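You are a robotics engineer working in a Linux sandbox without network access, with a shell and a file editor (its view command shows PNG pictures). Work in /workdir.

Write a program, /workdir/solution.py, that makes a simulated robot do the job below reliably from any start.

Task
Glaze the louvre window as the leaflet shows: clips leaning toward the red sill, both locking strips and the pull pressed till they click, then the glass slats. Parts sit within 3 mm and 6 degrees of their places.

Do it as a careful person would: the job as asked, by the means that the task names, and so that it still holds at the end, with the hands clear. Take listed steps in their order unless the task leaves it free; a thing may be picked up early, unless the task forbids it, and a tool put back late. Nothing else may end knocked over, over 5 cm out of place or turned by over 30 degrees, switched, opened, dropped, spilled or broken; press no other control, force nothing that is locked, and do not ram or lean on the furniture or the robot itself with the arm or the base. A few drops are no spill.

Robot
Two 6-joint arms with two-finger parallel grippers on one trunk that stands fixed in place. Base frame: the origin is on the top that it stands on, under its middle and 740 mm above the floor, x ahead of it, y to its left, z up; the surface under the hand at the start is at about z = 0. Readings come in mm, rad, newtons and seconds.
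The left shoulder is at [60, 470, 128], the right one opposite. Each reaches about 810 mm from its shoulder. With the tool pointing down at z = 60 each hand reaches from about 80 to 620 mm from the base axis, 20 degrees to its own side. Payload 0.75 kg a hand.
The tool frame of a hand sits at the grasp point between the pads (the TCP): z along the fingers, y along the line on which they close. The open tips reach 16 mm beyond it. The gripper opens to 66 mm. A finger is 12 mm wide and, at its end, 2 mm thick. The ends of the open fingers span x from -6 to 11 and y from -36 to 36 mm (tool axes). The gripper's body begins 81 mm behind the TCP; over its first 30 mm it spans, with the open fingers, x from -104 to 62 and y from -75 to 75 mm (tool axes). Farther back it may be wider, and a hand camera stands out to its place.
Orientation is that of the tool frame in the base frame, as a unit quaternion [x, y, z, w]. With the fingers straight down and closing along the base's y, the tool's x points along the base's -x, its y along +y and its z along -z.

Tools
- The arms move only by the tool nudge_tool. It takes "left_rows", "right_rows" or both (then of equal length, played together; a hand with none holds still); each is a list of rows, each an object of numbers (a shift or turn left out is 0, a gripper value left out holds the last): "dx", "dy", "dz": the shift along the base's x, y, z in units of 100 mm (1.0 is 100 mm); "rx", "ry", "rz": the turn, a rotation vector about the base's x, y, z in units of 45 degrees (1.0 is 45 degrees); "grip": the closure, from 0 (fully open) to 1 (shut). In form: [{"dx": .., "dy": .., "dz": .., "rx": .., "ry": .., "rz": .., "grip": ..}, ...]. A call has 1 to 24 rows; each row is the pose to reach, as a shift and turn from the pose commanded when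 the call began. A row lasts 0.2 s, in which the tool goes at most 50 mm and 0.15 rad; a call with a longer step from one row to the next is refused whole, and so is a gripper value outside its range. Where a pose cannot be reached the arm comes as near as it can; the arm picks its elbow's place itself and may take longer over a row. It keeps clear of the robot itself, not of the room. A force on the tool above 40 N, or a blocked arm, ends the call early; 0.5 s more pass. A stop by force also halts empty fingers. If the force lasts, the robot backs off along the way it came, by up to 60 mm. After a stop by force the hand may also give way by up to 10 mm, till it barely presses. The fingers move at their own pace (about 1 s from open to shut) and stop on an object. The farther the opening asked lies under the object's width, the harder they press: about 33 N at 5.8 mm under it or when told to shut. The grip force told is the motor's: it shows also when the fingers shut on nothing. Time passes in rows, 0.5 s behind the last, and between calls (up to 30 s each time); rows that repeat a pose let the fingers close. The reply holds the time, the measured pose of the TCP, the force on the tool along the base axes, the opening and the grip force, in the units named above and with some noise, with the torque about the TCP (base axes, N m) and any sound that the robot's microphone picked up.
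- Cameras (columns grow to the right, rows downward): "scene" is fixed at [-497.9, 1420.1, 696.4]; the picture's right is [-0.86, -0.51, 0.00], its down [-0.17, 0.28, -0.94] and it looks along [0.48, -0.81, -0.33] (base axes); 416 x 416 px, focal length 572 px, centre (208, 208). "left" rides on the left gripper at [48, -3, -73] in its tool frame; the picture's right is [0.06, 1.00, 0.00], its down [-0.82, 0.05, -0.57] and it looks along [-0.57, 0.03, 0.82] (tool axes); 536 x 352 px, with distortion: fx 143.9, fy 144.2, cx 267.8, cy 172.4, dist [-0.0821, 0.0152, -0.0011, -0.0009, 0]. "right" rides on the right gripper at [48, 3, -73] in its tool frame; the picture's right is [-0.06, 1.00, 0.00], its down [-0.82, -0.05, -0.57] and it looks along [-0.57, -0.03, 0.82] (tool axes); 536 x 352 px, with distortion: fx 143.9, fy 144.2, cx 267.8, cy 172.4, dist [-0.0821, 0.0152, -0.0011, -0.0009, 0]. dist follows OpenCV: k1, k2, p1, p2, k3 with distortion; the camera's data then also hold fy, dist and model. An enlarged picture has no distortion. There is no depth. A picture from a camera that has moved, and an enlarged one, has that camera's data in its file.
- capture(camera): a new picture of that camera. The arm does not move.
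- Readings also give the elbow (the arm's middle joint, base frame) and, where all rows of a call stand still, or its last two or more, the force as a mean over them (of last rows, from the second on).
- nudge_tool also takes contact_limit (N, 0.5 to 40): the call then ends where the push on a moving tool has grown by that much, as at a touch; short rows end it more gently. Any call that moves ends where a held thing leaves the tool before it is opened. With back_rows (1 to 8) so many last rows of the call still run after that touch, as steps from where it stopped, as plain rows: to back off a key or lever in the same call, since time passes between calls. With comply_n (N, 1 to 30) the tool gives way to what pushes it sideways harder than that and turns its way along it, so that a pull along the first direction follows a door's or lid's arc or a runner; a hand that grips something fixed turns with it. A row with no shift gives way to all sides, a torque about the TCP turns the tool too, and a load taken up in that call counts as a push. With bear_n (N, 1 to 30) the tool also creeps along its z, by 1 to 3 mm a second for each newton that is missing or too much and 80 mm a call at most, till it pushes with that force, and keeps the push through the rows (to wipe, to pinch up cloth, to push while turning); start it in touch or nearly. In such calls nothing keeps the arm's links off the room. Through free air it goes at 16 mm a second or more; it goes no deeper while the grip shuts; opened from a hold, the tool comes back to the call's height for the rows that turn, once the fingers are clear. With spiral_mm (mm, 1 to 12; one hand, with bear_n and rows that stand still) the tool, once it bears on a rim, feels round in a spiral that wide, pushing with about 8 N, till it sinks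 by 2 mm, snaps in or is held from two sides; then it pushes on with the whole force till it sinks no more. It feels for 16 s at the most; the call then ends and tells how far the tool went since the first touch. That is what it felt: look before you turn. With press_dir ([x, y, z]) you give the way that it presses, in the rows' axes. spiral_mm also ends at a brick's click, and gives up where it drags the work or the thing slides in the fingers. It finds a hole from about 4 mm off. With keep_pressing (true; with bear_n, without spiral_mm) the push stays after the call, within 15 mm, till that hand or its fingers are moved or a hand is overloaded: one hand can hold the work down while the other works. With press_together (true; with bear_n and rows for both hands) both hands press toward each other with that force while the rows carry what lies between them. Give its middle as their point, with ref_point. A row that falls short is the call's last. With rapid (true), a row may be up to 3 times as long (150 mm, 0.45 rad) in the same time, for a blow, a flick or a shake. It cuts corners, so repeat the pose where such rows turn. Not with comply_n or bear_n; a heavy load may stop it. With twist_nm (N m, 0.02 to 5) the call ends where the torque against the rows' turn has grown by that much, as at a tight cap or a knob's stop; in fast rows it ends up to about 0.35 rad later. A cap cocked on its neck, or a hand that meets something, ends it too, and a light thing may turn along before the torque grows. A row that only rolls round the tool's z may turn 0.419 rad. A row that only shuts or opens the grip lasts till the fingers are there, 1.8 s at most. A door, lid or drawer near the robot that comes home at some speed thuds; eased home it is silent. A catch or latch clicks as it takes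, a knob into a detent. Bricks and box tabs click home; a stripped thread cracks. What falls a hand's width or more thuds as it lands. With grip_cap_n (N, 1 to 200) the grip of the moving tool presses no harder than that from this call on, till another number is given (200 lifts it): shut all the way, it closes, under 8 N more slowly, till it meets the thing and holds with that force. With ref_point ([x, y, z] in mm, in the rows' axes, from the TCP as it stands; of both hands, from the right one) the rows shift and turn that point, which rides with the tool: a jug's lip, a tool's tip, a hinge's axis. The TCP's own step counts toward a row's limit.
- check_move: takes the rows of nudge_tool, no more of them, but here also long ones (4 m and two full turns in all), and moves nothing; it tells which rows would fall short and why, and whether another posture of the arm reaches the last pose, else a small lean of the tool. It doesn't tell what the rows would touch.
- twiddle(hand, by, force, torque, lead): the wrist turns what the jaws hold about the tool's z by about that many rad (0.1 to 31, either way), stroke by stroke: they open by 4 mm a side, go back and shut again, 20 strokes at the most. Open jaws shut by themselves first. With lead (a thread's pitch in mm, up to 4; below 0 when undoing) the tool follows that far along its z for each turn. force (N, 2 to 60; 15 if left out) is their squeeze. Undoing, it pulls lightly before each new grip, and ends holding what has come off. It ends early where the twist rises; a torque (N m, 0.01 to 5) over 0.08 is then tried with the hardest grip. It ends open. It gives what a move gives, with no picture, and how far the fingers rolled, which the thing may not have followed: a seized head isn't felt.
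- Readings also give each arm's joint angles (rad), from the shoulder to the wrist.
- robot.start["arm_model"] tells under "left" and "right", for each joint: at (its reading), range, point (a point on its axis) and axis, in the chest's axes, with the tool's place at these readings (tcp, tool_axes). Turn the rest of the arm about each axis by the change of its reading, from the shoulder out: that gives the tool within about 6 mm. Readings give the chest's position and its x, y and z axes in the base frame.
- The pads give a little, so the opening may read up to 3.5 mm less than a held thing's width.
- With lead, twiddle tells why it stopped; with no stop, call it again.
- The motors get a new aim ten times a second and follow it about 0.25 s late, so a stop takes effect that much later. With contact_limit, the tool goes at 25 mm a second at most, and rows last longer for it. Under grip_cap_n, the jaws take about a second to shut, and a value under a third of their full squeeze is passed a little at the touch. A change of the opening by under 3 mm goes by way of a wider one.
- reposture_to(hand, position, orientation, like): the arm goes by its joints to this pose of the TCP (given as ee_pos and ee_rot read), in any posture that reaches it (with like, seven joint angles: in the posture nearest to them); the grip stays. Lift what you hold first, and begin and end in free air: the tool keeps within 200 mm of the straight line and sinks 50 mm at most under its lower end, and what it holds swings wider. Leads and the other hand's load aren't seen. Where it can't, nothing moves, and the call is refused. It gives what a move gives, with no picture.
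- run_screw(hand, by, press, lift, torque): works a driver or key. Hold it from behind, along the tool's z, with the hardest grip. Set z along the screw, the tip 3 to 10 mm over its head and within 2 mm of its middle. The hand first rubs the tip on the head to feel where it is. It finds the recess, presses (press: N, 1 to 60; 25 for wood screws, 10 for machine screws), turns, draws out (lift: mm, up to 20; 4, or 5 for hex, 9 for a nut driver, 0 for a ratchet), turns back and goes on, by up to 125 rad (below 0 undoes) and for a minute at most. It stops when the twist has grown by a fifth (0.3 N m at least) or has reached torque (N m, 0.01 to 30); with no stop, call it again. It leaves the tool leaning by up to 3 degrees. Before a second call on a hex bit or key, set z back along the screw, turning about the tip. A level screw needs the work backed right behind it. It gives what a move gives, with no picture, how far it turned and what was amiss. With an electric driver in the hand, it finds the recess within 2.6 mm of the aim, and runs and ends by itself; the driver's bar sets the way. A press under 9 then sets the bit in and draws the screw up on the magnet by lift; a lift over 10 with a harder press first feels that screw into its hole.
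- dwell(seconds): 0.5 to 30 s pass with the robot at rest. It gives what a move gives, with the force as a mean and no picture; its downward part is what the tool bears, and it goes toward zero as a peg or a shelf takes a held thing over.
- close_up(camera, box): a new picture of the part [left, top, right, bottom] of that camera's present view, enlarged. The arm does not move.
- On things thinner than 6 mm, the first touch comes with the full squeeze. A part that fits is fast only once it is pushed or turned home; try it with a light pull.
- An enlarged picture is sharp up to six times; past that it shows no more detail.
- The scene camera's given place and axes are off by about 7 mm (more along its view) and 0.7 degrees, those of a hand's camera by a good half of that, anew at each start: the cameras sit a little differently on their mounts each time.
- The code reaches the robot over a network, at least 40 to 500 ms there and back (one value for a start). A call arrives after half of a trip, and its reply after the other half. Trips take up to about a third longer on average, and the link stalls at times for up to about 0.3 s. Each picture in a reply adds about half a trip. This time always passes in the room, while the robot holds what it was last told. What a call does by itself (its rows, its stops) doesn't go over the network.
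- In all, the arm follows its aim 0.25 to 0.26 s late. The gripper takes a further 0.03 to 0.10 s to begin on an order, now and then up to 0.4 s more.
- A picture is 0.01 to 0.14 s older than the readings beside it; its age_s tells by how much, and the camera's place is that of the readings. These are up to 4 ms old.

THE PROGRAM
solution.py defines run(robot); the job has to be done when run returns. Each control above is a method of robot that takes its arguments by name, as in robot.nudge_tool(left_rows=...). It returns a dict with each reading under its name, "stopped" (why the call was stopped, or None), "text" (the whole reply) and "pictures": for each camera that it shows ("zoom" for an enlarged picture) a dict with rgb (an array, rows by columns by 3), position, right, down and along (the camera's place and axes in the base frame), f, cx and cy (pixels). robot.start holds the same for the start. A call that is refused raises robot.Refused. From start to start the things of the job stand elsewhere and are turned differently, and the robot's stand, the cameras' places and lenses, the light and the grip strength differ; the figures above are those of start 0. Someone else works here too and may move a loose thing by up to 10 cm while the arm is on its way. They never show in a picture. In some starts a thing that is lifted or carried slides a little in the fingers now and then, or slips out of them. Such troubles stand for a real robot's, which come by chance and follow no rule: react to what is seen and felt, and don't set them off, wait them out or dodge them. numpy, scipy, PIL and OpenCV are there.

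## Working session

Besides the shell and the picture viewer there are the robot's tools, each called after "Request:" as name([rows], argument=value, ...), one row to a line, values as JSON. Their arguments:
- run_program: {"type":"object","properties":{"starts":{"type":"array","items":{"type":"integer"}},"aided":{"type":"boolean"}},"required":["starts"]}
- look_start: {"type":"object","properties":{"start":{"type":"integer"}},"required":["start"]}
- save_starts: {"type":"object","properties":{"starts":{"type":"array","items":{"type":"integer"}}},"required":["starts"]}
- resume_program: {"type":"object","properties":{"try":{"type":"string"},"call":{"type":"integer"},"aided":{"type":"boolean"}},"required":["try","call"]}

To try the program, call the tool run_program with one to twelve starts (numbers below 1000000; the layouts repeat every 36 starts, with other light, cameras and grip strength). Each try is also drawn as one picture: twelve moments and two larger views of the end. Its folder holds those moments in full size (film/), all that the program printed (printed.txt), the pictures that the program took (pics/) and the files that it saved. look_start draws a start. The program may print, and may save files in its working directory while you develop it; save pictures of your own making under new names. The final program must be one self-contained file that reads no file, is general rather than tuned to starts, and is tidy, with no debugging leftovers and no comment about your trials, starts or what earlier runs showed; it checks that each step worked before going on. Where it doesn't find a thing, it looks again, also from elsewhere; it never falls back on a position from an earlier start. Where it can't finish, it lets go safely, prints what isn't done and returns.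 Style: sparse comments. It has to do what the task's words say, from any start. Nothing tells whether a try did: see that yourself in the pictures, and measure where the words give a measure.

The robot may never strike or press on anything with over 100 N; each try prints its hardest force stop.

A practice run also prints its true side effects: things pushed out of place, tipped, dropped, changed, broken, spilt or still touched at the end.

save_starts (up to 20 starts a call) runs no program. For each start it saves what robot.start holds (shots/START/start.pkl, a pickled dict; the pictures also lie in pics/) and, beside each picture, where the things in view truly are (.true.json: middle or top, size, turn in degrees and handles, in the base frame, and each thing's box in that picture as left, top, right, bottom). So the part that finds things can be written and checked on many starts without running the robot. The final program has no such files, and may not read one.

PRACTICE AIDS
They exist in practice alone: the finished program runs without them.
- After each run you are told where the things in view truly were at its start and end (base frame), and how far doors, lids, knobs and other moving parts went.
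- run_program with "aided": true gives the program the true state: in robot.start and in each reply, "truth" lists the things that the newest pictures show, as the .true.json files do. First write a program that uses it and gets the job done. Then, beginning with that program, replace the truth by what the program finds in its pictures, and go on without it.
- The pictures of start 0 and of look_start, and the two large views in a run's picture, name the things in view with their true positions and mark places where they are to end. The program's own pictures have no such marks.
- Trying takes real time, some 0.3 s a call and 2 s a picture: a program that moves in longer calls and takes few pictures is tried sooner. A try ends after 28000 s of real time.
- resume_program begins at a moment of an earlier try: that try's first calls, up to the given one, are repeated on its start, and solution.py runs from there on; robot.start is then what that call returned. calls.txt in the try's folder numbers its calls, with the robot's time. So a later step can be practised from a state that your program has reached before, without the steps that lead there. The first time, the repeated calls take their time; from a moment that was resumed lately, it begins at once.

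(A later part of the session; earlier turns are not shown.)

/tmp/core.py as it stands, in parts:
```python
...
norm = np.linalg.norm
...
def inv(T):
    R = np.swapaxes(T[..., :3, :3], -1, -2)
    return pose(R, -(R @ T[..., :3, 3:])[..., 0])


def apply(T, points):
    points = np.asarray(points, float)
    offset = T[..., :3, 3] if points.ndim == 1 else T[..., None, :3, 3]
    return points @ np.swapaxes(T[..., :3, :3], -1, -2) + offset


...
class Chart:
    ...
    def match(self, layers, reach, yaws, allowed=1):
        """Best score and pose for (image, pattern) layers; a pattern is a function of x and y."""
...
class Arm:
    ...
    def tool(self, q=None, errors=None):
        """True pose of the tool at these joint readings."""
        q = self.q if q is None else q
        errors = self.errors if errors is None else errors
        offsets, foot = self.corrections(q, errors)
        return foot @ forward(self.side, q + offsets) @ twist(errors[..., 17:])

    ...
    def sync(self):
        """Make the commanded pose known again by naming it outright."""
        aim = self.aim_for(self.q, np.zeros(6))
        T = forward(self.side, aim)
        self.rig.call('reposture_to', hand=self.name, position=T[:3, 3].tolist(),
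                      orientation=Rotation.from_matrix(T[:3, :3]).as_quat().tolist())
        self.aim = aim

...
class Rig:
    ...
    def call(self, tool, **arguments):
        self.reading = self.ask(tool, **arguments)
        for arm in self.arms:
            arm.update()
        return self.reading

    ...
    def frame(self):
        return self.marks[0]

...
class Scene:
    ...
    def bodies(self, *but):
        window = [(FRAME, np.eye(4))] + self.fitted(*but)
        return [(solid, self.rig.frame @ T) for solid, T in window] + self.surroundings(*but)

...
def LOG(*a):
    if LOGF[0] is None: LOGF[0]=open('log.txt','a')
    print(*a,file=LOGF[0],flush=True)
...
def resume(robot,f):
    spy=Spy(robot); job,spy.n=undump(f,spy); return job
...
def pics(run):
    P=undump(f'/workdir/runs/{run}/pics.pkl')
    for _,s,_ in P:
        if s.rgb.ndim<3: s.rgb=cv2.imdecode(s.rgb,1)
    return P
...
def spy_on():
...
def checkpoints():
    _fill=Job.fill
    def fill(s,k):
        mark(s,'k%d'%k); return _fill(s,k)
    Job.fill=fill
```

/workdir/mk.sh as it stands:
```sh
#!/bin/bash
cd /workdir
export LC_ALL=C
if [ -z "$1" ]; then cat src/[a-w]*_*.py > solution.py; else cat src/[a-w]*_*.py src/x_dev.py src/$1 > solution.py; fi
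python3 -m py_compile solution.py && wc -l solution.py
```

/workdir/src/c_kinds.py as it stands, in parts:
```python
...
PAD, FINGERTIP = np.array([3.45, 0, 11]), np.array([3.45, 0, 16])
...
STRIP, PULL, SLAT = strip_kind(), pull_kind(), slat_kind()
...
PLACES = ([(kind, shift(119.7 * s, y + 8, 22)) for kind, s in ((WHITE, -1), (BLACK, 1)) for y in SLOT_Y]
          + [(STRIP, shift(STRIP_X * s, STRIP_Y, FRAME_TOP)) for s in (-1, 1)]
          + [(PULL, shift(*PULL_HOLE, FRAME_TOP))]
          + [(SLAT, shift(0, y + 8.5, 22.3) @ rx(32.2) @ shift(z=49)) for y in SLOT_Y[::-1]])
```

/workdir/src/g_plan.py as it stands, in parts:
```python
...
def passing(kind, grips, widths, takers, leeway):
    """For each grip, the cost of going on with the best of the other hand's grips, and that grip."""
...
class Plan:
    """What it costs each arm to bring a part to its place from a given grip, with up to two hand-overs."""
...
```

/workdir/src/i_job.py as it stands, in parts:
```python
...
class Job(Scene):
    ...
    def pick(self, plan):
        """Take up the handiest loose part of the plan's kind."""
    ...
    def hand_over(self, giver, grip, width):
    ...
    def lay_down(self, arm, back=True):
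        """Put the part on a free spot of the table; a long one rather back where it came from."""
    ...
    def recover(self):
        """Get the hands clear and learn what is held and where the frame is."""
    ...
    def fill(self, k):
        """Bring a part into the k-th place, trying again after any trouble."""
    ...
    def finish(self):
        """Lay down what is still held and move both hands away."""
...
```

```bash
cd /workdir; cut -c1-150 runs/039_start185/log.txt | head -30; L=runs/038_start186/log.txt; a=$(grep -n 'does not sit' $L | cut -d: -f1); sed -n "$((a-45)),$((a+25))p" $L | cut -c1-150 | grep -v '   sight'; python3 - <<'EOF'
import re,glob,numpy as np
out=[]
for f in sorted(glob.glob('/workdir/runs/038_*/log.txt')):
    L=open(f).read().split('\n')
    for i,l in enumerate(L):
        if re.match(r'> insert .* [67]$',l):
            prev=[x for x in L[:i] if x.startswith(('> hand_over','> pick','> recover'))][-1].split()[1]
            for x in L[i:i+14]:
                m=re.match(r'\s+fit check_grip (.*) q ([\d.]+) d \[(.*?)\] \[(.*?)\]',x)
                if m and float(m[2])>.62:
                    out.append((prev,round(float(m[3].split()[2]),1))); break
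for p in ('pick','hand_over'): print(p,sorted(z for q,z in out if q==p))
EOF
cat > src/x_tmp.py <<'EOF'
def run(robot):
    spy_on(); checkpoints()
    job=resume(robot,'/workdir/runs/038_start185/k11.pkl')
    job.rig.call('dwell',seconds=.5)
    left=job.arms[0]; part=[p for p in job.parts if p.place is None][0]
    g=min((SLAT.grips[:,None]@inv(SLAT.turns)).reshape(-1,4,4),key=lambda g:norm(apply(inv(g),PAD)-(24,0,-15))+30*norm(inv(g)[:3,2]-(-.77,0,.64))+99*abs(((left.tool()@g)[:3,2]@(job.rig.frame@PLACES[11][1])[:3,2])**2-1))
    left.held,left.planned,job.carried=(SLAT,g),g,part
    part.home=pics('038_start185')[119][2][0][1]
    for a in job.arms: a.sync()
    try:
        job.recover()
        job.lay_down(left)
        plan=Plan(job.arms,SLAT,job.rig.frame@PLACES[11][1],job.bodies(),[])
        job.pick(plan)
        arm=job.holder
        (cost,),(choice,)=passing(SLAT,arm.held[1][None],np.array([5.]),[(c,g,5.) for c,g in zip(SLAT.costs,SLAT.grips)],3)
        LOG('pass',cost,apply(inv(choice[0]),PAD),inv(choice[0])[:3,2])
        try: job.hand_over(arm,*choice)
        except Trouble: job.recover()
        job.fill(11)
        job.finish(); print('done',job.rig.clicks)
    finally:
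        LOG('cpu',time.process_time()); finish()
EOF
./mk.sh x_tmp.py
```

```text
> recover #500 t1160 cpu3
   examine 0.78 [ 7.63 -0.35 25.32  1.28  9.12 -0.3 ] pic 0
== mark k11 call 504
> fill #504 t1164 cpu5 11
> bring #504 t1164 cpu5
   bring left [8.09  inf]
> insert #504 t1164 cpu5 left 11
   sight left True 0.66 [-0.25 -0.58  0.62 -0.1   0.04  0.03]
   #508 l insert w4.5 z185.5 miss [ 0.4  0.8 -1.3] [ 0.2 -0.1 -0.1] F [ 1. -1. -4.]
> watch #508 t1176 cpu5 right ('slat', [499.0, 141.0, 155.0])
   sight left True 0.75 [ 0.52  0.94 -0.85  0.05 -0.01 -0.14]
   sight right True 0.84 [ 0.39  0.52  0.03  0.   -0.21  0.04]
   fit check_grip slat q 0.91 d [-0.29  0.67 -1.38] [-0.82  0.15 -0.25] pic 2
   tips [[1.0, -4.9, 105.5], [1.0, -3.9, 106.4]]
   #512 l enter_slat w4.5 z167.9 miss [-0.5  0.2 -0.9] [ 0.1 -0.   0. ] F [18. -5. -5.]
   #513 l settle w4.5 z162.9 miss [-0.2  0.7 -0.9] [0.2 0.  0. ] F [17. -3. -4.]
   #515 l enter_slat w4.5 z139.7 miss [-0.1  0.8 -2.2] [-0.  -0.3 -0.1] F [-11.   4.  -2.]
   sight left True 0.69 [ 0.22 -0.79  0.46 -0.02 -0.03 -0.07]
   sight right True 0.85 [ 0.54 -0.33 -0.04  0.07  0.02 -0.05]
   fit check_grip slat q 0.87 d [-0.37 -1.15 -0.5 ] [-0.6  -0.21 -0.09] pic 4
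   tips [[0.7, 0.1, 51.3], [0.7, -0.6, 51.9]]
   #518 l insert w4.5 z96.7 miss [ 0.8 -0.2  2.7] [0.3 0.3 0.5] F [14. -2. -4.]
   heights [ 0.42 -0.83]
   #519 l insert w4.5 z96.8 miss [-0.  -0.1  0.1] [-0.  0.  0.] F [-3.  0. -4.]
   #521 l back_off w12.6 z121.5 miss [0.2 1.1 1.1] [ 0.1  0.4 -0. ] F [-2. -1. -4.]
> lock #521 t1209 cpu6
> inspect #521 t1209 cpu6 ('slat', [441.0, 145.0, 64.0])
   sight left True 0.68 [-0.22 -0.22 -0.1   0.02 -0.1   0.22]
   sight right True 0.83 [-0.17  0.19 -0.05 -0.02 -0.02 -0.04]
END 11 0.65 off 1.0 apart 1.6 turned 0.6 [ 0.57  0.62 -0.53 -0.62 -0.02 -0.13] 3 pic 6
   #356 l press w0.0 z64.2 miss [ 0.3 -0.7  9.2] [-0.3  0.4  0.1] F [-0. -0. 17.]
   #357 l press w0.0 z64.1 miss [ 0.5 -0.6 12.1] [-0.6  0.6  0. ] F [-1.  2. 20.]
   #358 l back_off w0.0 z126.5 miss [-0.1  0.6 -0.5] [-0.   0.1  0.2] F [ 0.  1. -6.]
> press #358 t679 cpu59 ('strip', [492.0, 180.0, 41.0])
   #361 l press w0.0 z73.0 miss [-0.6  0.4  1. ] [0.1 0.1 0.1] F [ 2. -1.  4.]
   #362 l settle w0.0 z65.0 miss [0.2 0.1 1.1] [0.1 0.  0. ] F [ 4. -1.  4.]
   #363 l press w0.0 z57.0 miss [0.1 0.6 2.1] [-0. -0.  0.] F [ 8. -4.  8.]
   #364 l press w0.0 z56.9 miss [-0.   0.7  5. ] [ 0.  -0.1  0. ] F [ 8. -5. 13.]
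   #365 l press w0.0 z56.8 miss [0.1 0.6 7.8] [ 0.  -0.2  0. ] F [ 5. -2. 15.]
   #366 l press w0.0 z56.8 miss [ 0.1  0.6 10.9] [ 0.1 -0.2  0.2] F [ 4. -3. 17.]
   #367 l press w0.0 z56.8 miss [ 0.1  0.6 13.9] [ 0.3 -0.5  0.2] F [-10.   8.  15.]
   #368 l press w0.0 z56.7 miss [ 0.1  0.6 16.7] [ 0.3 -0.7  0.2] F [-5.  3. 19.]
   #369 l press w0.0 z56.7 miss [ 0.3  0.6 19.8] [ 0.5 -0.8  0.2] F [-1.  2. 23.]
   #370 l back_off w0.0 z127.2 miss [ 0.1 -0.3  0.2] [-0.  -0.1  0. ] F [-18.  11.  -5.]
> press #370 t706 cpu59 ('strip', [492.0, 180.0, 41.0])
   #372 l press w0.0 z72.7 miss [ 0.2 -1.   0.7] [0.1 0.  0.5] F [ 2. -1.  5.]
   #373 l settle w0.0 z64.0 miss [0.1 0.2 0.1] [-0.1 -0.   0.1] F [2. 0. 4.]
   #374 l press w0.0 z57.5 miss [0.1 0.1 2.6] [ 0.  0. -0.] F [-1.  1.  6.]
   #375 l press w0.0 z57.2 miss [0.  0.1 5.3] [ 0.2 -0.2  0.2] F [ 6. -1. 12.]
   #376 l press w0.0 z57.2 miss [0.1 0.1 8.2] [ 0.3 -0.4 -0.2] F [-6.  4. 12.]
   #377 l press w0.0 z57.2 miss [ 0.1  0.1 11.2] [ 0.5 -0.4  0.2] F [-1.  1. 17.]
   #378 l press w0.0 z57.1 miss [ 0.2  0.2 14.1] [ 0.4 -0.5  0.2] F [-2.  2. 21.]
   #379 l back_off w0.0 z126.9 miss [-0.5  0.1 -0.1] [-0.2  0.1 -0.1] F [ 1. -0. -5.]
> press #379 t722 cpu59 ('strip', [492.0, 180.0, 41.0])
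   #381 l press w0.0 z71.8 miss [0.5 0.5 0. ] [-0.  -0.3 -0. ] F [ 2. -3.  5.]
   #382 l settle w0.0 z63.1 miss [ 0.2  0.3 -0.6] [-0.2  0.1 -0.1] F [ 2. -2.  4.]
   #383 l press w0.0 z57.4 miss [ 0.6 -0.4  2.6] [ 0.  -0.  -0.1] F [ 7. -7.  9.]
   #384 l press w0.0 z57.4 miss [ 1.  -0.7  5.6] [ 0.3 -0.4 -0. ] F [ 6. -6. 11.]
   #385 l press w0.0 z57.4 miss [ 1.6 -1.2  8.6] [ 0.4 -0.5 -0.1] F [ 4. -4. 12.]
   #386 l press w0.0 z57.4 miss [ 1.6 -1.3 11.6] [ 0.7 -0.8 -0.1] F [ 3. -3. 13.]
   #387 l press w0.0 z57.4 miss [ 2.1 -1.7 14.6] [ 1.  -1.1 -0.1] F [ 3. -3. 16.]
   #388 l press w0.0 z57.4 miss [ 2.5 -2.3 17.6] [ 1.2 -1.3 -0.1] F [-2.  1. 17.]
   #389 l press w0.0 z57.4 miss [ 2.7 -2.5 20.6] [ 1.4 -1.4 -0.3] F [-6.  6. 17.]
   #390 l press w0.0 z57.6 miss [ 3.4 -3.1 23.8] [ 1.4 -1.7  0.1] F [-12.  13.  16.]
   #391 l back_off w0.0 z126.3 miss [-0.7 -0.3 -0.5] [0.  0.2 0.3] F [-13.  13.  -5.]
> inspect #391 t747 cpu59 ('strip', [228.0, 178.0, 42.0])
END 7 0.82 off 4.9 apart 9.3 turned 2.0 [-3.65  0.14  3.34  0.86  1.08  1.51] 1 pic 87
END 7 0.73 off 5.5 apart 10.6 turned 3.2 [-4.75 -0.88  2.66  1.3   2.5   1.44] 1 pic 89
END 7 0.88 off 5.7 apart 10.1 turned 1.9 [-2.67  0.44  5.05  1.45  0.83  1.01] 1 pic 91
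!!  the strip does not sit in its place
> recover #403 t764 cpu62
> pick #404 t767 cpu62
> locate #404 t767 cpu62 ('strip', [230.0, 177.0, 45.0])
   seek strip 0.93 [229.2 176.7  47. ] tilt 3 low 34.7 pic 93
   plan 3.5 left [ -0. -36.   8.] [ 0.    0.34 -0.94] 21 34
   #412 l approach w33.9 z97.7 miss [-1.   0.4 -1. ] [-0.1 -0.4 -0.1] F [ 8. -5.  1.]
   fit approach strip q 0.84 d [ 0.25  0.92 -3.45] [0.98 1.21 0.36] pic 95
   #414 l grasp w33.9 z75.1 miss [-0.5  1.   0.1] [-0.2 -0.2 -0. ] F [1. 0. 5.]
   #415 l settle w33.9 z66.2 miss [-0.5  0.6 -0.5] [-0.1 -0.2 -0. ] F [ 1. -0.  5.]
   #416 l grasp w33.9 z52.8 miss [-0.4  0.5  0. ] [-0.1 -0.1  0. ] F [ 1. -1.  5.]
   width 19.8 of 21.0
   #418 l back_off w19.8 z103.5 miss [0.5 0.4 0.7] [ 0.3  0.1 -0.2] F [ 2.  0. -5.]
> bring #418 t791 cpu63
   bring left [1.87]
> insert #418 t791 cpu63 left 7
   #421 l insert w19.8 z64.8 miss [ 0.   1.1 -1.1] [ 0.2 -0.3 -0.3] F [ 1. -1.  4.]
> watch #421 t795 cpu63 right ('strip', [227.0, 178.0, 120.0])
   fit check_grip strip q 0.83 d [ 0.01  0.11 -0.29] [-0.42  1.5   0.19] pic 97
   tips [[1.4, -2.6, 16.3], [-0.6, -2.7, 12.7]]
   #426 l enter_pegs w19.8 z61.8 miss [-0.9 -0.  -0.2] [0.1 0.2 0.1] F [-6.  5. -0.]
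   #427 l settle w19.8 z58.5 miss [0.6 0.1 0. ] [-0.   0.1  0.2] F [-2. -1.  3.]
   #428 l enter_pegs w19.8 z51.2 miss [-0.6  0.2  0.2] [ 0.1  0.2 -0.1] F [ 1. -1.  5.]
pick [-4.1, -3.8, -2.5, -1.6, -1.3, -1.2, -1.2, -1.1, -0.7, -0.7, -0.6, -0.3, 0.0, 2.0, 2.6]
hand_over [-0.4, -0.3, -0.3, 0.5, 1.6, 1.8]
2345 solution.py
```

Request:
resume_program(try="038_start185", call=526)

```text
start 185: the program crashed; ended at 1201 s after 19 calls; force stops 1, the hardest at 42 N; side effects: louvre glass1 is still touched; picture: runs/040_start185/film.png
truly, at the start (base frame, mm): louvre window frame middle [370.0, 151.0, 20.0], turned 87.0 degrees; slat clip middle [494.0, -189.0, 13.0], turned -6.0 degrees; slat clip middle [466.0, -242.0, 13.0], turned -155.0 degrees; slat clip middle [141.0, -245.0, 11.0], turned -38.0 degrees; slat clip middle [65.0, -322.0, 11.0], turned -87.0 degrees; slat clip middle [128.0, -128.0, 11.0], turned 33.0 degrees; slat clip middle [205.0, -253.0, 14.0], turned -50.0 degrees; glass slat middle [205.0, 465.0, 51.0], turned -90.0 degrees; glass slat middle [265.0, 465.0, 51.0], turned -90.0 degrees; glass slat middle [325.0, 465.0, 51.0], turned -90.0 degrees; locking strip middle [305.0, -58.0, 16.0], turned -90.0 degrees; locking strip middle [400.0, -108.0, 16.0], turned -88.0 degrees; brass pull middle [340.0, -356.0, 18.0], turned 57.0 degrees; leaflet middle [641.0, 159.0, 133.0], turned -89.0 degrees
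truly, at the end (base frame, mm): louvre window frame middle [370.0, 151.0, 20.0], turned 87.0 degrees; slat clip middle [353.0, 33.0, 52.0], turned 87.0 degrees; slat clip middle [278.0, 37.0, 52.0], turned 87.0 degrees; slat clip middle [428.0, 29.0, 52.0], turned 86.0 degrees; slat clip middle [292.0, 275.0, 52.0], turned 87.0 degrees; slat clip middle [441.0, 266.0, 52.0], turned 87.0 degrees; slat clip middle [367.0, 270.0, 52.0], turned 87.0 degrees; glass slat middle [182.0, 465.0, 67.0], turned -91.0 degrees; glass slat middle [367.0, 151.0, 63.0], turned -93.0 degrees; glass slat middle [292.0, 156.0, 63.0], turned -93.0 degrees; locking strip middle [356.0, 18.0, 42.0], turned -93.0 degrees; locking strip middle [372.0, 285.0, 42.0], turned -93.0 degrees; brass pull middle [493.0, 144.0, 49.0], turned 80.0 degrees
Traceback (most recent call last):
  File "solution.py", line 2336, in run
    job.pick(plan)
    ~~~~~~~~^^^^^^
  File "solution.py", line 2311, in g
    try: return f(s,*a,**k)
                ~^^^^^^^^^^
  File "solution.py", line 1908, in pick
    arm, grip, width, opening = choice or snatching(self.arms, part.kind, part.T, self.bodies(part), self.failed)
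                                          ~~~~~~~~~^^^^^^^^^^^^^^^^^^^^^^^^^^^^^^^^^^^^^^^^^^^^^^^^^^^^^^^^^^^^^^
  File "solution.py", line 1441, in snatching
    raise Trouble(f'no hand gets at the {kind.name}')
<run_path>.Trouble: no hand gets at the slat
```

```bash
cd /workdir; wc -l src/*.py; cat runs/040_start185/log.txt | tail -80
```

```text
   173 src/a_geo.py
   188 src/b_shapes.py
   121 src/c_kinds.py
   318 src/d_vision.py
   172 src/dz_find.py
   273 src/e_arm.py
   142 src/f_rig.py
   167 src/g_plan.py
   207 src/h_job.py
   459 src/i_job.py
    40 src/x_ctl.py
   102 src/x_dev.py
    43 src/x_e1.py
    25 src/x_e2.py
    31 src/x_e3.py
    32 src/x_e4.py
    21 src/x_foot.py
     7 src/x_full.py
    45 src/x_meas.py
     8 src/x_res.py
    42 src/x_survey.py
    23 src/x_tmp.py
  2639 total
> recover #500 t1161 cpu2
   examine 0.78 [ 7.29 -0.84 25.23  1.31  9.16 -0.3 ] pic 0
> lay_down #504 t1165 cpu4 left
   #508 nudge_tool | stopped in row 17 (left hand): the force on the tool passed its limit at 42 N (the readings are from after the stop); the commanded pose is now the measured one | stopped in row 17 (left hand): the force on the tool passed its limit at 42 N (the readings are from after the stop); the commanded pose is now the measured one
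!!  the left arm stopped: stopped in row 17 (left hand): the force on the tool passed its limit at 42 N (the readings are from after the stop); the commanded pose is now the measured one
   #512 l back_off w12.6 z141.2 miss [-0.3 -0.5 -0.1] [ 0.1 -0.1 -0.2] F [-2. -5. -0.]
> pick #512 t1191 cpu5
> locate #512 t1191 cpu5 ('slat', [210.0, 463.0, 79.0])
   seek slat 0.76 [181.8 466.2  68.1] tilt 141 low 31.4 pic 2
   plan inf
   snatch inf left [-0.  0.  3.] [-0.49 -0.63  0.6 ] 5 17
!!  no hand gets at the slat
cpu 6.567059514
```

```bash
cd /workdir; cat src/i_job.py
```

```text
# ---------------------------------------------------------------- handling parts

ATTEMPTS, GRIP_TRIES = 16, 3


def squared(kind, grip, planned):
    """The grip after the pads have centred the part and turned its faces to theirs."""
    centre, closing = apply(grip @ inv(planned), PAD), planned[1, :3]
    if kind.spine:
        closing = unit(closing - kind.spine[0][:3, 2] * (closing @ kind.spine[0][:3, 2]))
    turn = twist(np.r_[0, 0, 0, np.cross(grip[:3, :3] @ closing, (0, 1, 0))])
    return shift(centre[0], 0, centre[2]) @ turn @ shift(*-centre) @ grip


class Job(Scene):
    """Picks the parts up, passes them from hand to hand and sets them in."""

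    def __init__(self, robot):
        super().__init__(robot)
        self.failures = 0  # tries at going on with the present grip
        self.failed, self.sides = [], []  # for the present place: grips that did not work, sides that it was watched from

    @property
    def holder(self):
        return next((arm for arm in self.arms if arm.held), None)

    @property
    def locked(self):
        """Whether a click has been heard for each strip and pull that is in."""
        return self.rig.clicks >= sum(bool(part.kind.buttons) for part in self.parts if part.place is not None)

    def approach(self, arm, part, grip, opening):
        """Go to a standoff and measure the part from there; a long one also from beside it."""
        kind, shots, bodies, tool = part.kind, [], self.bodies(), part.T @ inv(grip)
        lanes = tool @ np.array([shift(0, np.linspace(aside, 0, 8), -kind.standoff - back)
                                 for back in (0, 10, 20, 35) for aside in (-60, 60, -35, 35, -20, 20)])
        room = np.minimum(arm.room(arm.solve(lanes), bodies, opening).min(1), 8)
        if kind.long and room.max() > 5:
            arm.go(arm.solve(lanes[room.argmax(), 0]), bodies, opening)
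            shots.append(self.rig.snap(arm, part.corners(8)))
            arm.way_out = lanes[room.argmax(), 0]
            arm.glide(lanes[room.argmax(), -1], step=10)
        else:
            arm.go(arm.solve(lanes[0, -1]), bodies, opening)
        shots.append(self.rig.snap(arm, part.corners(8)))
        for doubt in (kind.doubt(3, 1.5 if kind.long else 3), kind.doubt(6, 5)):
            T, quality, _ = fit(kind.solid, part.T, shots, doubt, loose=spread(.15, .05) if kind.long else None,
                                bodies=self.bodies(part), starts=100)
            if quality > (FAIR_FIT if part is self.carried else GOOD_FIT):
                part.T = T
                return
        raise Trouble(f'the {kind.name} is not where it was')

    def take(self, arm, part, grip, width, opening):
        self.failed.append(grip)
        self.approach(arm, part, grip, opening)
        self.grasp(arm, part, grip, width)
        self.failed.pop()

    def grasp(self, arm, part, grip, width):
        """Move in from the standoff and shut the fingers on the part."""
        def miss(back):
            return norm(apply(inv(tool) @ arm.tool(), PAD) - PAD + (0, 0, back))

        name, tool = part.kind.name, part.T @ inv(grip)
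        arm.way_out, opening = tool @ shift(z=(inv(tool) @ arm.tool())[2, 3]), arm.width
        arm.glide(tool @ shift(z=-24), step=8)
        if miss(24) < 9:
            arm.settle(tool @ shift(z=-15), PAD, (opening - width) / 8, 3)
        if miss(15) < 6:
            arm.glide(tool, step=3, free=False)
        if 2.5 < miss(0) < 8:
            arm.glide(tool @ shift(z=1), free=False)
        if miss(0) > 4:
            raise Trouble(f'the fingers met something at the {name}')
        held = squared(part.kind, inv(arm.tool()) @ part.T, grip)
        arm.fingers(0)
        LOG('   width %.1f of %.1f' % (arm.width, width))
        if not max(part.kind.widths.min() * .6 - 1, 2) < arm.width < width + 2.5:
            arm.fingers(opening)
            raise Trouble(f'the fingers did not close on the {name}')
        arm.held, arm.planned, arm.way_out, self.carried, self.failures = (part.kind, held), grip, None, part, 0

    def check_grip(self, arm, shots):
        """Measure how the part sits in the hand."""
        (kind, grip), part, tool = arm.held, self.carried, arm.tool()
        loose = spread(.15, .05) if len(shots) > 1 else None
        for doubt in (spread((2, 1, 2), (1, 2.5, 1)), spread((5, 1.5, 5), (3, 9, 3))):
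            T, quality, _ = fit(kind.solid, tool @ squared(kind, grip, arm.planned), shots, doubt, tool @ shift(*PAD), loose,
                                bodies=self.bodies(), starts=100)
            if quality > GOOD_FIT:
                arm.held, part.T = (kind, inv(tool) @ T), T
                if kind is STRIP and upside_down(T, shots, self.bodies()):
                    arm.held, arm.planned = (kind, inv(tool) @ T @ OVER), arm.planned @ OVER
                    raise Trouble('the strip is upside down')
                return quality
        raise Trouble(f'the {kind.name} is not made out in the hand')

    def glance(self, arm):
        """Check the grip with the hand's own camera, which sees a long part only edge on."""
        part = self.carried
        part.T = arm.tool() @ arm.held[1]
        if arm.width < min(part.kind.widths) / 2:
            raise Trouble(f'the {part.kind.name} has slipped out')
        if not part.kind.long:
            self.check_grip(arm, [self.rig.snap(arm, part.corners(8))])

    def examine(self, arm):
        """Find the grip anew with both cameras; the part may have slid or swivelled between the pads."""
        def best(guesses):
            return max((fit(kind.solid, guess, shots, spread((5, 1.5, 5), (2, 6, 2)), tool @ shift(*PAD), spread(.7, .2),
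                            bodies=self.bodies(), starts=100)[1::-1] for guess in guesses), key=lambda found: found[0])

        (kind, grip), part = arm.held, self.carried
        part.T = arm.tool() @ grip
        side, reach = arm.tool()[:3, 1], 110 + kind.solid.radius
        shots = [self.view(arm.other, part.points(), reach, lambda toward: -2 * abs(toward @ side), part, part.corners(40)),
                 self.rig.snap(arm, part.corners(40))]
        tool = arm.tool()
        quality, T = best(tool @ shift(*PAD) @ ry([0, -12, 12, -25, 25, -45, 45]) @ shift(*-PAD) @ grip)
        if quality < CLEAR_FIT:
            quality, T = best([T] + [guess for guess, _ in cover_search(kind, shots, tool @ grip, self.bodies(), grip[1, :3])])
        LOG('   examine %.2f' % quality, D6(part.T, T), 'pic', len(PICS)); [keep('examine %.2f' % quality, shot, [(part.kind.solid, T)]) for shot in shots]
        if quality < GOOD_FIT:
            raise Trouble(f'the {kind.name} is not made out in the hand')
        part.T = kind.nearest(T, part.T)
        arm.held = kind, inv(tool) @ part.T

    def pick(self, plan):
        """Take up the handiest loose part of the plan's kind."""
        def loose():
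            return [part for part in self.parts if part.kind is plan.kind and part.place is None]

        if not loose():
            for arm in self.arms:
                self.park(arm)
            self.list_parts(self.look_round(self.bodies(), 30))
        if not loose():
            raise Trouble(f'no {plan.kind.name} is in sight')
        part = min(loose(), key=lambda part: min(plan.first(part.T, self.bodies(part))[0], 30) + 6 * part.tries)
        part.tries += 1
        self.locate(part)
        cost, *choice = plan.first(part.T, self.bodies(part))
        LOG('   plan %.1f' % cost, *([choice[0].name, apply(inv(choice[1]), PAD).round(), inv(choice[1])[:3, 2], *choice[2:]] if choice else []))
        arm, grip, width, opening = choice or snatching(self.arms, part.kind, part.T, self.bodies(part), self.failed)
        self.park(arm.other, arm.solve(part.T @ inv(grip)))
        self.take(arm, part, grip, width, opening)
        part.home = part.T
        x, y, z = part.T[:3, 2] * np.sign(part.T[2, 2]) * 70 * (part.kind is SLAT)  # a slat slides out of its groove
        arm.way_out = shift(x, y, max(z, 50)) @ arm.tool()
        arm.back_off()
        if cost == np.inf and part.kind is not SLAT:
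            self.lay_down(arm, back=False)
            part.tries = -1
            raise Trouble(f'the {part.kind.name} had to be moved into the open')
        self.glance(arm)

    def hand_over(self, giver, grip, width):
        taker, part = giver.other, self.carried
        self.failures += 1
        give = meeting(giver, grip, width, self.bodies())
        self.park(taker, give)
        giver.go(give, self.bodies())
        self.glance(giver)
        self.take(taker, part, grip, width, width + PICK_PLAY)
        self.release(giver, part.kind.standoff)
        self.park(giver)
        self.glance(taker)

    def release(self, arm, back):
        arm.held, arm.way_out = None, arm.tool() @ shift(z=-back)
        arm.fingers(arm.width + PLACE_PLAY + 1)
        arm.back_off()

    def bring(self, plan):
        """Pass the carried part between the hands till one can set it in; gives the turn in which it goes in."""
        plan.leeway = 3
        for done in range(4):
            arm, options = self.holder, []
            while len(options) < 3 and all(cost > len(options) * HANDOVER_COST + 1.5 for cost, _ in options):
                (cost,), (choice,) = plan.onward(arm, arm.held[1][None], np.array([arm.width + 1]), len(options))
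                options.append((cost + (3 * done * len(options) if options else 2 * self.failures), choice))
            hops = np.argmin([cost for cost, _ in options])
            cost, choice = options[hops]
            LOG('   bring', arm.name, np.array([c for c, _ in options]))
            if cost == np.inf or self.failures >= GRIP_TRIES:
                break
            if not hops:
                return choice
            self.hand_over(arm, *choice)
        self.failed.append(self.holder.planned)
        self.lay_down(self.holder)
        raise Trouble(f'the {plan.kind.name} was not held so that it could go in')

    def watch(self, arm, part, goal):
        """Put the free camera where it sees the part and its place from the side, and not as it did lately."""
        def dislike(toward):
            return (3 * abs(toward[:, 2] - .6) + 2.5 * abs(toward @ across)
                    + sum(2 * ramp(toward @ side, .7, 1) for side in self.sides[-3:]))

        kind, holder = part.kind, arm.other
        part.T = holder.tool() @ holder.held[1]
        tips = apply(goal @ shift(z=kind.travel), kind.tips)
        points = np.r_[part.points()[::2], np.resize(tips, (20, 3)) + RNG.normal(size=(20, 3)) * (3, 3, 0) + (0, 0, 3)]
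        across = unit(tips[0] - tips[1]) if kind.long else unit(holder.eye() - tips[0])
        self.face(arm, points, 110 + kind.solid.radius, dislike)
        self.sides.append(unit(arm.eye() - points.mean(0)))

    def insert(self, arm, k, turn):
        """Set the carried part into its place and press it home."""
        rig, part, (kind, place) = self.rig, self.carried, PLACES[k]
        hover = kind.aloft if kind is SLAT else kind.travel + 10  # a slat may have slid far in the fingers
        low, high = kind.solid.low - 12, kind.solid.high + (12, 12, hover + 11)

        def above(up, change=np.eye(4)):
            return rig.frame @ place @ shift(z=up) @ change @ turn @ inv(arm.held[1])

        def offsets():
            """How far each tip still is from its seat."""
            return apply(inv(rig.frame @ place) @ arm.tool() @ arm.held[1] @ inv(turn), kind.tips) - kind.tips

        def heights():
            return offsets()[:, 2]

        def look():
            """Measure the frame and the grip with both cameras; tells whether they were seen clearly."""
            part.T = arm.tool() @ arm.held[1]
            shots = [rig.snap(each, box(*zip(low, high), rig.frame @ place)) for each in (arm.other, arm)]
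            frame, grip = self.sight(shots, part), self.check_grip(arm, shots)
            LOG('   tips', offsets().round(1).tolist())
            return frame > SIGHTED and grip > CLEAR_FIT

        def take_aim():
            """Look from the side, and from another one too if that view is not clear."""
            with suppress(Trouble):
                self.watch(arm.other, part, rig.frame @ place)
                if look():
                    return
            self.watch(arm.other, part, rig.frame @ place)
            look()

        def clicked():
            return bool(kind.buttons) and rig.clicks > clicks

        def enter(attempt):
            """Get the tips in; tells whether they are."""
            if kind is SLAT:
                self.enter_slat(arm, above, (-1) ** attempt, (0, 2, -2, -3.5, 3.5)[attempt])
                look()
                return heights().max() < kind.travel - 6
            self.enter_pegs(arm, above, heights, kind, apply(arm.held[1] @ inv(turn), kind.tips))
            for reach in (7, 10, None) if kind is STRIP else ():
                if not clicked():
                    look()
                if clicked() or not reach or not heights().min() < kind.travel - 3 < heights().max():
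                    break
                self.swing(arm, above, kind.tips[heights().argmin()], reach)
            return clicked() or heights().max() < kind.travel - (3 if kind is STRIP else 1.5)

        self.failures += 1
        self.park(arm.other, arm.solve(above(kind.aloft)))
        arm.go(arm.solve(above(kind.aloft)), self.bodies())
        part.T, clicks = arm.tool() @ arm.held[1], rig.clicks
        if not self.frame_fresh:
            self.sight([rig.snap(arm)], part)
        arm.way_out, self.frame_fresh = above(kind.aloft), False
        arm.glide(above(min(hover + 20, kind.aloft)), above(hover), step=9)
        for attempt in range(5):
            take_aim()
            if kind is STRIP and overreach(arm.held[1]) > 3:
                raise Trouble('the fingers reach too far round the strip')
            if enter(attempt):
                for depth in (3,) if kind is STRIP else (3, 7):
                    if not (clicked() if kind.buttons else heights().mean() < (3 if kind is SLAT else 1.5)):
                        arm.glide(above(-depth, shift(*offsets().mean(0)[:2])), step=2.5, free=False)
                        LOG('   heights', heights())
                if clicked() or heights().mean() < 4:
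                    arm.glide(arm.tool(), free=False)
                    part.T, part.place, self.carried = arm.tool() @ arm.held[1], k, None
                    return self.release(arm, kind.standoff - 10)
            arm.glide(shift(*(rig.frame @ place)[:3, 2] * (kind.travel + 10 - heights().min())) @ arm.tool(), free=False)
        self.frame_lost = True
        raise Trouble(f'the {kind.name} does not go in')

    @staticmethod
    def enter_pegs(arm, above, heights, kind, tips):
        """Lower the tips into their holes; where they land on the rim, feel round for them."""
        arm.glide(above(kind.travel + 6), step=2)
        arm.settle(above(kind.travel + 2.5), tips, 1, 3)
        arm.glide(above(kind.travel - 5), step=1.5, free=False)
        LOG('   heights', heights())
        for radius in (1.8, 3, 4.2):
            if heights().mean() > kind.travel - 2.2:
                ring = apply(rz(np.linspace(0, 360, round(6 + 2 * radius)) + 90 * radius), (radius, 0, 0))
                arm.glide(*above(kind.travel - 5, pose(p=ring)), above(kind.travel - 5), step=9, free=False)
                LOG('   wiggled', heights())

    @staticmethod
    def swing(arm, above, peg, reach):
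        """Swing a strip about the peg that is in, so that the other drops in too."""
        turns = spin(2, np.array([1, -1, 0]) * reach / (2 * PEG_Y))
        arm.glide(*above(2, shift(*peg) @ turns @ shift(*-peg)), step=1.2, free=False)

    @staticmethod
    def enter_slat(arm, above, end, aside):
        """Dip one corner into its clip, slide it against the web, then lower the other; each sways to find its groove."""
        share = np.linspace(0, 1, 17)[1:]
        sway = np.sin(4 * np.pi * share)
        arm.glide(above(78, dipped(end, -5, DIP, aside)))
        arm.settle(above(72, dipped(end, -5, DIP, aside)), PAD, 1.2, 2)
        arm.glide(*above(72 - 12 * share, dipped(end, -5, DIP, aside + 2.5 * sway)),
                  *above(55, dipped(end, np.array([-5, 3]), DIP, aside)),
                  *above(55, dipped(end, 2.5, DIP - 3.5 * share, aside, sway)), above(54), step=2.5, free=False)

    def press(self, part, button):
        """Press on a fitted part with the shut fingers, harder and harder till it clicks."""
        n, clicks = 500, self.rig.clicks
        lean, (way, roll) = RNG.uniform(0, 40, n), RNG.uniform(0, 360, (2, n))
        tools = self.rig.frame @ PLACES[part.place][1] @ shift(*button) @ rz(way) @ ry(180 + lean) @ rz(roll) @ shift(*-FINGERTIP)
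        rows = shift(z=np.array([0, 30, 70])) @ tools[:, None]
        costs = np.array([rate(arm, rows, np.zeros(n), self.bodies(part), 0) + (lean / 25) ** 2
                          + .3 * abs(arm.solve(tools) - arm.q).max(1) for arm in self.arms])
        if costs.min() == np.inf:
            return
        arm, (tool, _, lifted) = self.arms[costs.argmin() // n], rows[costs.argmin() % n]
        self.park(arm.other, arm.solve(lifted))
        arm.go(arm.solve(lifted), self.bodies(), 0)
        arm.way_out = lifted
        arm.glide(shift(z=15) @ tool, step=8)
        arm.settle(shift(z=7) @ tool, FINGERTIP, 2, 2)
        for depth in range(2, 24, 3):
            arm.glide(shift(z=-depth) @ tool, step=2.5, free=False)
            if self.rig.clicks > clicks or arm.push > 20:
                break
        arm.back_off()

    def lock(self):
        """Press the strips and the pull, the latest first, while a click is missing."""
        for part in sorted((part for part in self.parts if part.place is not None), key=lambda part: -part.place):
            for button in part.kind.buttons:
                if not self.locked:
                    self.press(part, button)

    def inspect(self, part, arms=()):
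        """See that the part sits in its place, first from where these arms are; else it counts as loose."""
        kind, place = PLACES[part.place]
        for _ in range(3):
            shots = [self.rig.snap(arm, part.corners(30)) for arm in arms] or [
                self.view(arm, part.points(), 130 + kind.solid.radius, lambda toward: 3 * abs(toward[:, 2] - .75),
                          part, part.corners(30)) for arm in self.arms]
            self.sight(shots, part)
            goal = kind.nearest(self.rig.frame @ place @ kind.seat, part.T)
            T, quality, _ = fit(kind.solid, goal, shots, kind.doubt(2, 2), loose=spread(.15, .05), bodies=self.bodies(part))
            off, arms = norm(apply(T, kind.solid.middle) - apply(goal, kind.solid.middle)), ()
            LOG('END', part.place, '%.2f off %.1f apart %.1f turned %.1f' % (quality, off, kind.apart(T, goal), angle(T, goal)), D6(goal, T), self.rig.clicks, 'pic', len(PICS)); [keep('end %.2f' % quality, shot, [(kind.solid, T)]) for shot in shots]
            if quality > FAIR_FIT and off < 3 and kind.apart(T, goal) < 6:
                return
        if not (kind.buttons and self.locked):
            part.T, part.place, part.tries = T, None, -9
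            raise Trouble(f'the {kind.name} does not sit in its place')

    def lay_down(self, arm, back=True):
        """Put the part on a free spot of the table; a long one rather back where it came from."""
        (kind, grip), part, n = arm.held, self.carried, 4000
        upright = twist(RNG.normal(size=(n, 6)) * (0, 0, 0, .4, .4, 0)) @ DOWN @ grip
        lying = rz(RNG.uniform(0, 360, n)) @ np.where(RNG.random((n, 1, 1)) < .5, part.home, upright)
        lying[:, :3, 3] = 0
        lying[:, :2, 3] = RNG.choice(self.spots, n) - apply(lying, kind.centre)[:, :2]
        lying[:, 2, 3] = 2 - apply(lying, kind.solid.corners)[..., 2].min(1)
        gap = clearance(apply(lying, kind.balls[:, :3]) * (1, 1, 0), 35, self.bodies() + FIXTURES, -999)
        x, y, z = apply(lying, kind.centre).T
        reach = np.hypot(x - shoulder(arm.side)[0], y - shoulder(arm.side)[1])
        cost = z / 4 + abs(reach - 390) / 80 + abs(y) / 250 - gap / 10 + np.where(gap > -15, 0, np.inf)
        best = np.argsort(cost)[:400]
        lying, cost = lying[best], cost[best]
        if kind.long and back:
            lying, cost = np.r_[shift(z=1) @ part.home @ kind.turns, lying], np.r_[np.full(len(kind.turns), -50), cost]
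        tools = lying @ inv(grip)
        rows = np.stack([tools, shift(z=70) @ tools, tools @ shift(z=10 - kind.standoff)], 1)
        cost += rate(arm, rows, np.full(len(rows), round(arm.width + PLACE_PLAY)), self.bodies(), -1)
        if cost.min() == np.inf:
            raise Trouble(f'there is no room to lay the {kind.name} down')
        tool, lifted, _ = rows[cost.argmin()]
        self.park(arm.other, arm.solve(lifted))
        arm.go(arm.solve(lifted), self.bodies())
        with suppress(Trouble):  # it may touch down early
            arm.glide(tool, free=False)
        part.T, self.carried = arm.tool() @ grip, None
        self.release(arm, kind.standoff - 10)

    def recover(self):
        """Get the hands clear and learn what is held and where the frame is."""
        self.rig.call('dwell', seconds=1)
        for arm in sorted(self.arms, key=lambda arm: arm.held is not None):
            if arm.held and arm.width < 2:
                self.carried.T, arm.held = arm.tool() @ arm.held[1], None
                with suppress(Trouble):
                    arm.fingers(8)
            arm.back_off()
        if self.carried and not self.holder:
            dropped, self.carried = self.carried, None
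            self.search(dropped)
        if self.frame_lost:
            arm = self.holder.other if self.holder else self.arms[0]
            self.park(arm.other)
            points = apply(self.rig.frame, lathe(((220, 40), (100, 40)), 8))
            self.regain_frame([self.view(arm, points, 380, lambda toward: 4 * abs(toward[:, 2] - .9) + toward @ side)
                               for side in apply(rz([0, 120, 240]), (1, 0, 0))])
        if self.holder:
            self.examine(self.holder)

    def fill(self, k):
        """Bring a part into the k-th place, trying again after any trouble."""
        def plan():
            return Plan(self.arms, kind, self.rig.frame @ place, self.bodies(), self.failed)

        (kind, place), self.failed, self.sides = PLACES[k], [], []
        for attempt in range(ATTEMPTS):
            try:
                if attempt:
                    self.recover()
                for part in self.parts:
                    if part.place == k:
                        self.lock()
                        return self.inspect(part)
                if not self.carried:
                    self.pick(plan())
                turn = self.bring(plan())
                arm, part = self.holder, self.carried
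                self.insert(arm, k, turn)
                watching = (arm.other, arm) if self.locked else ()
                self.lock()
                return self.inspect(part, watching)
            except SETBACKS:
                if attempt == ATTEMPTS - 1:
                    raise

    def finish(self):
        """Lay down what is still held and move both hands away."""
        steps = [arm.back_off for arm in self.arms] + [lambda: self.holder and self.lay_down(self.holder)]
        for step in steps + [lambda arm=arm: self.park(arm) for arm in self.arms]:
            try:
                step()
            except SETBACKS as trouble:
                print(trouble)


def run(robot):
    job, done = Job(robot), 0
    try:
        job.take_stock()
        for done in range(len(PLACES)):
            job.fill(done)
        print('The window is glazed.' if job.locked else 'All parts are in, but not every click was heard.')
    except SETBACKS as trouble:
        print(f'Stopped: {trouble}. Not fitted:', ', '.join(kind.name for kind, _ in PLACES[done:]))
    job.finish()
```

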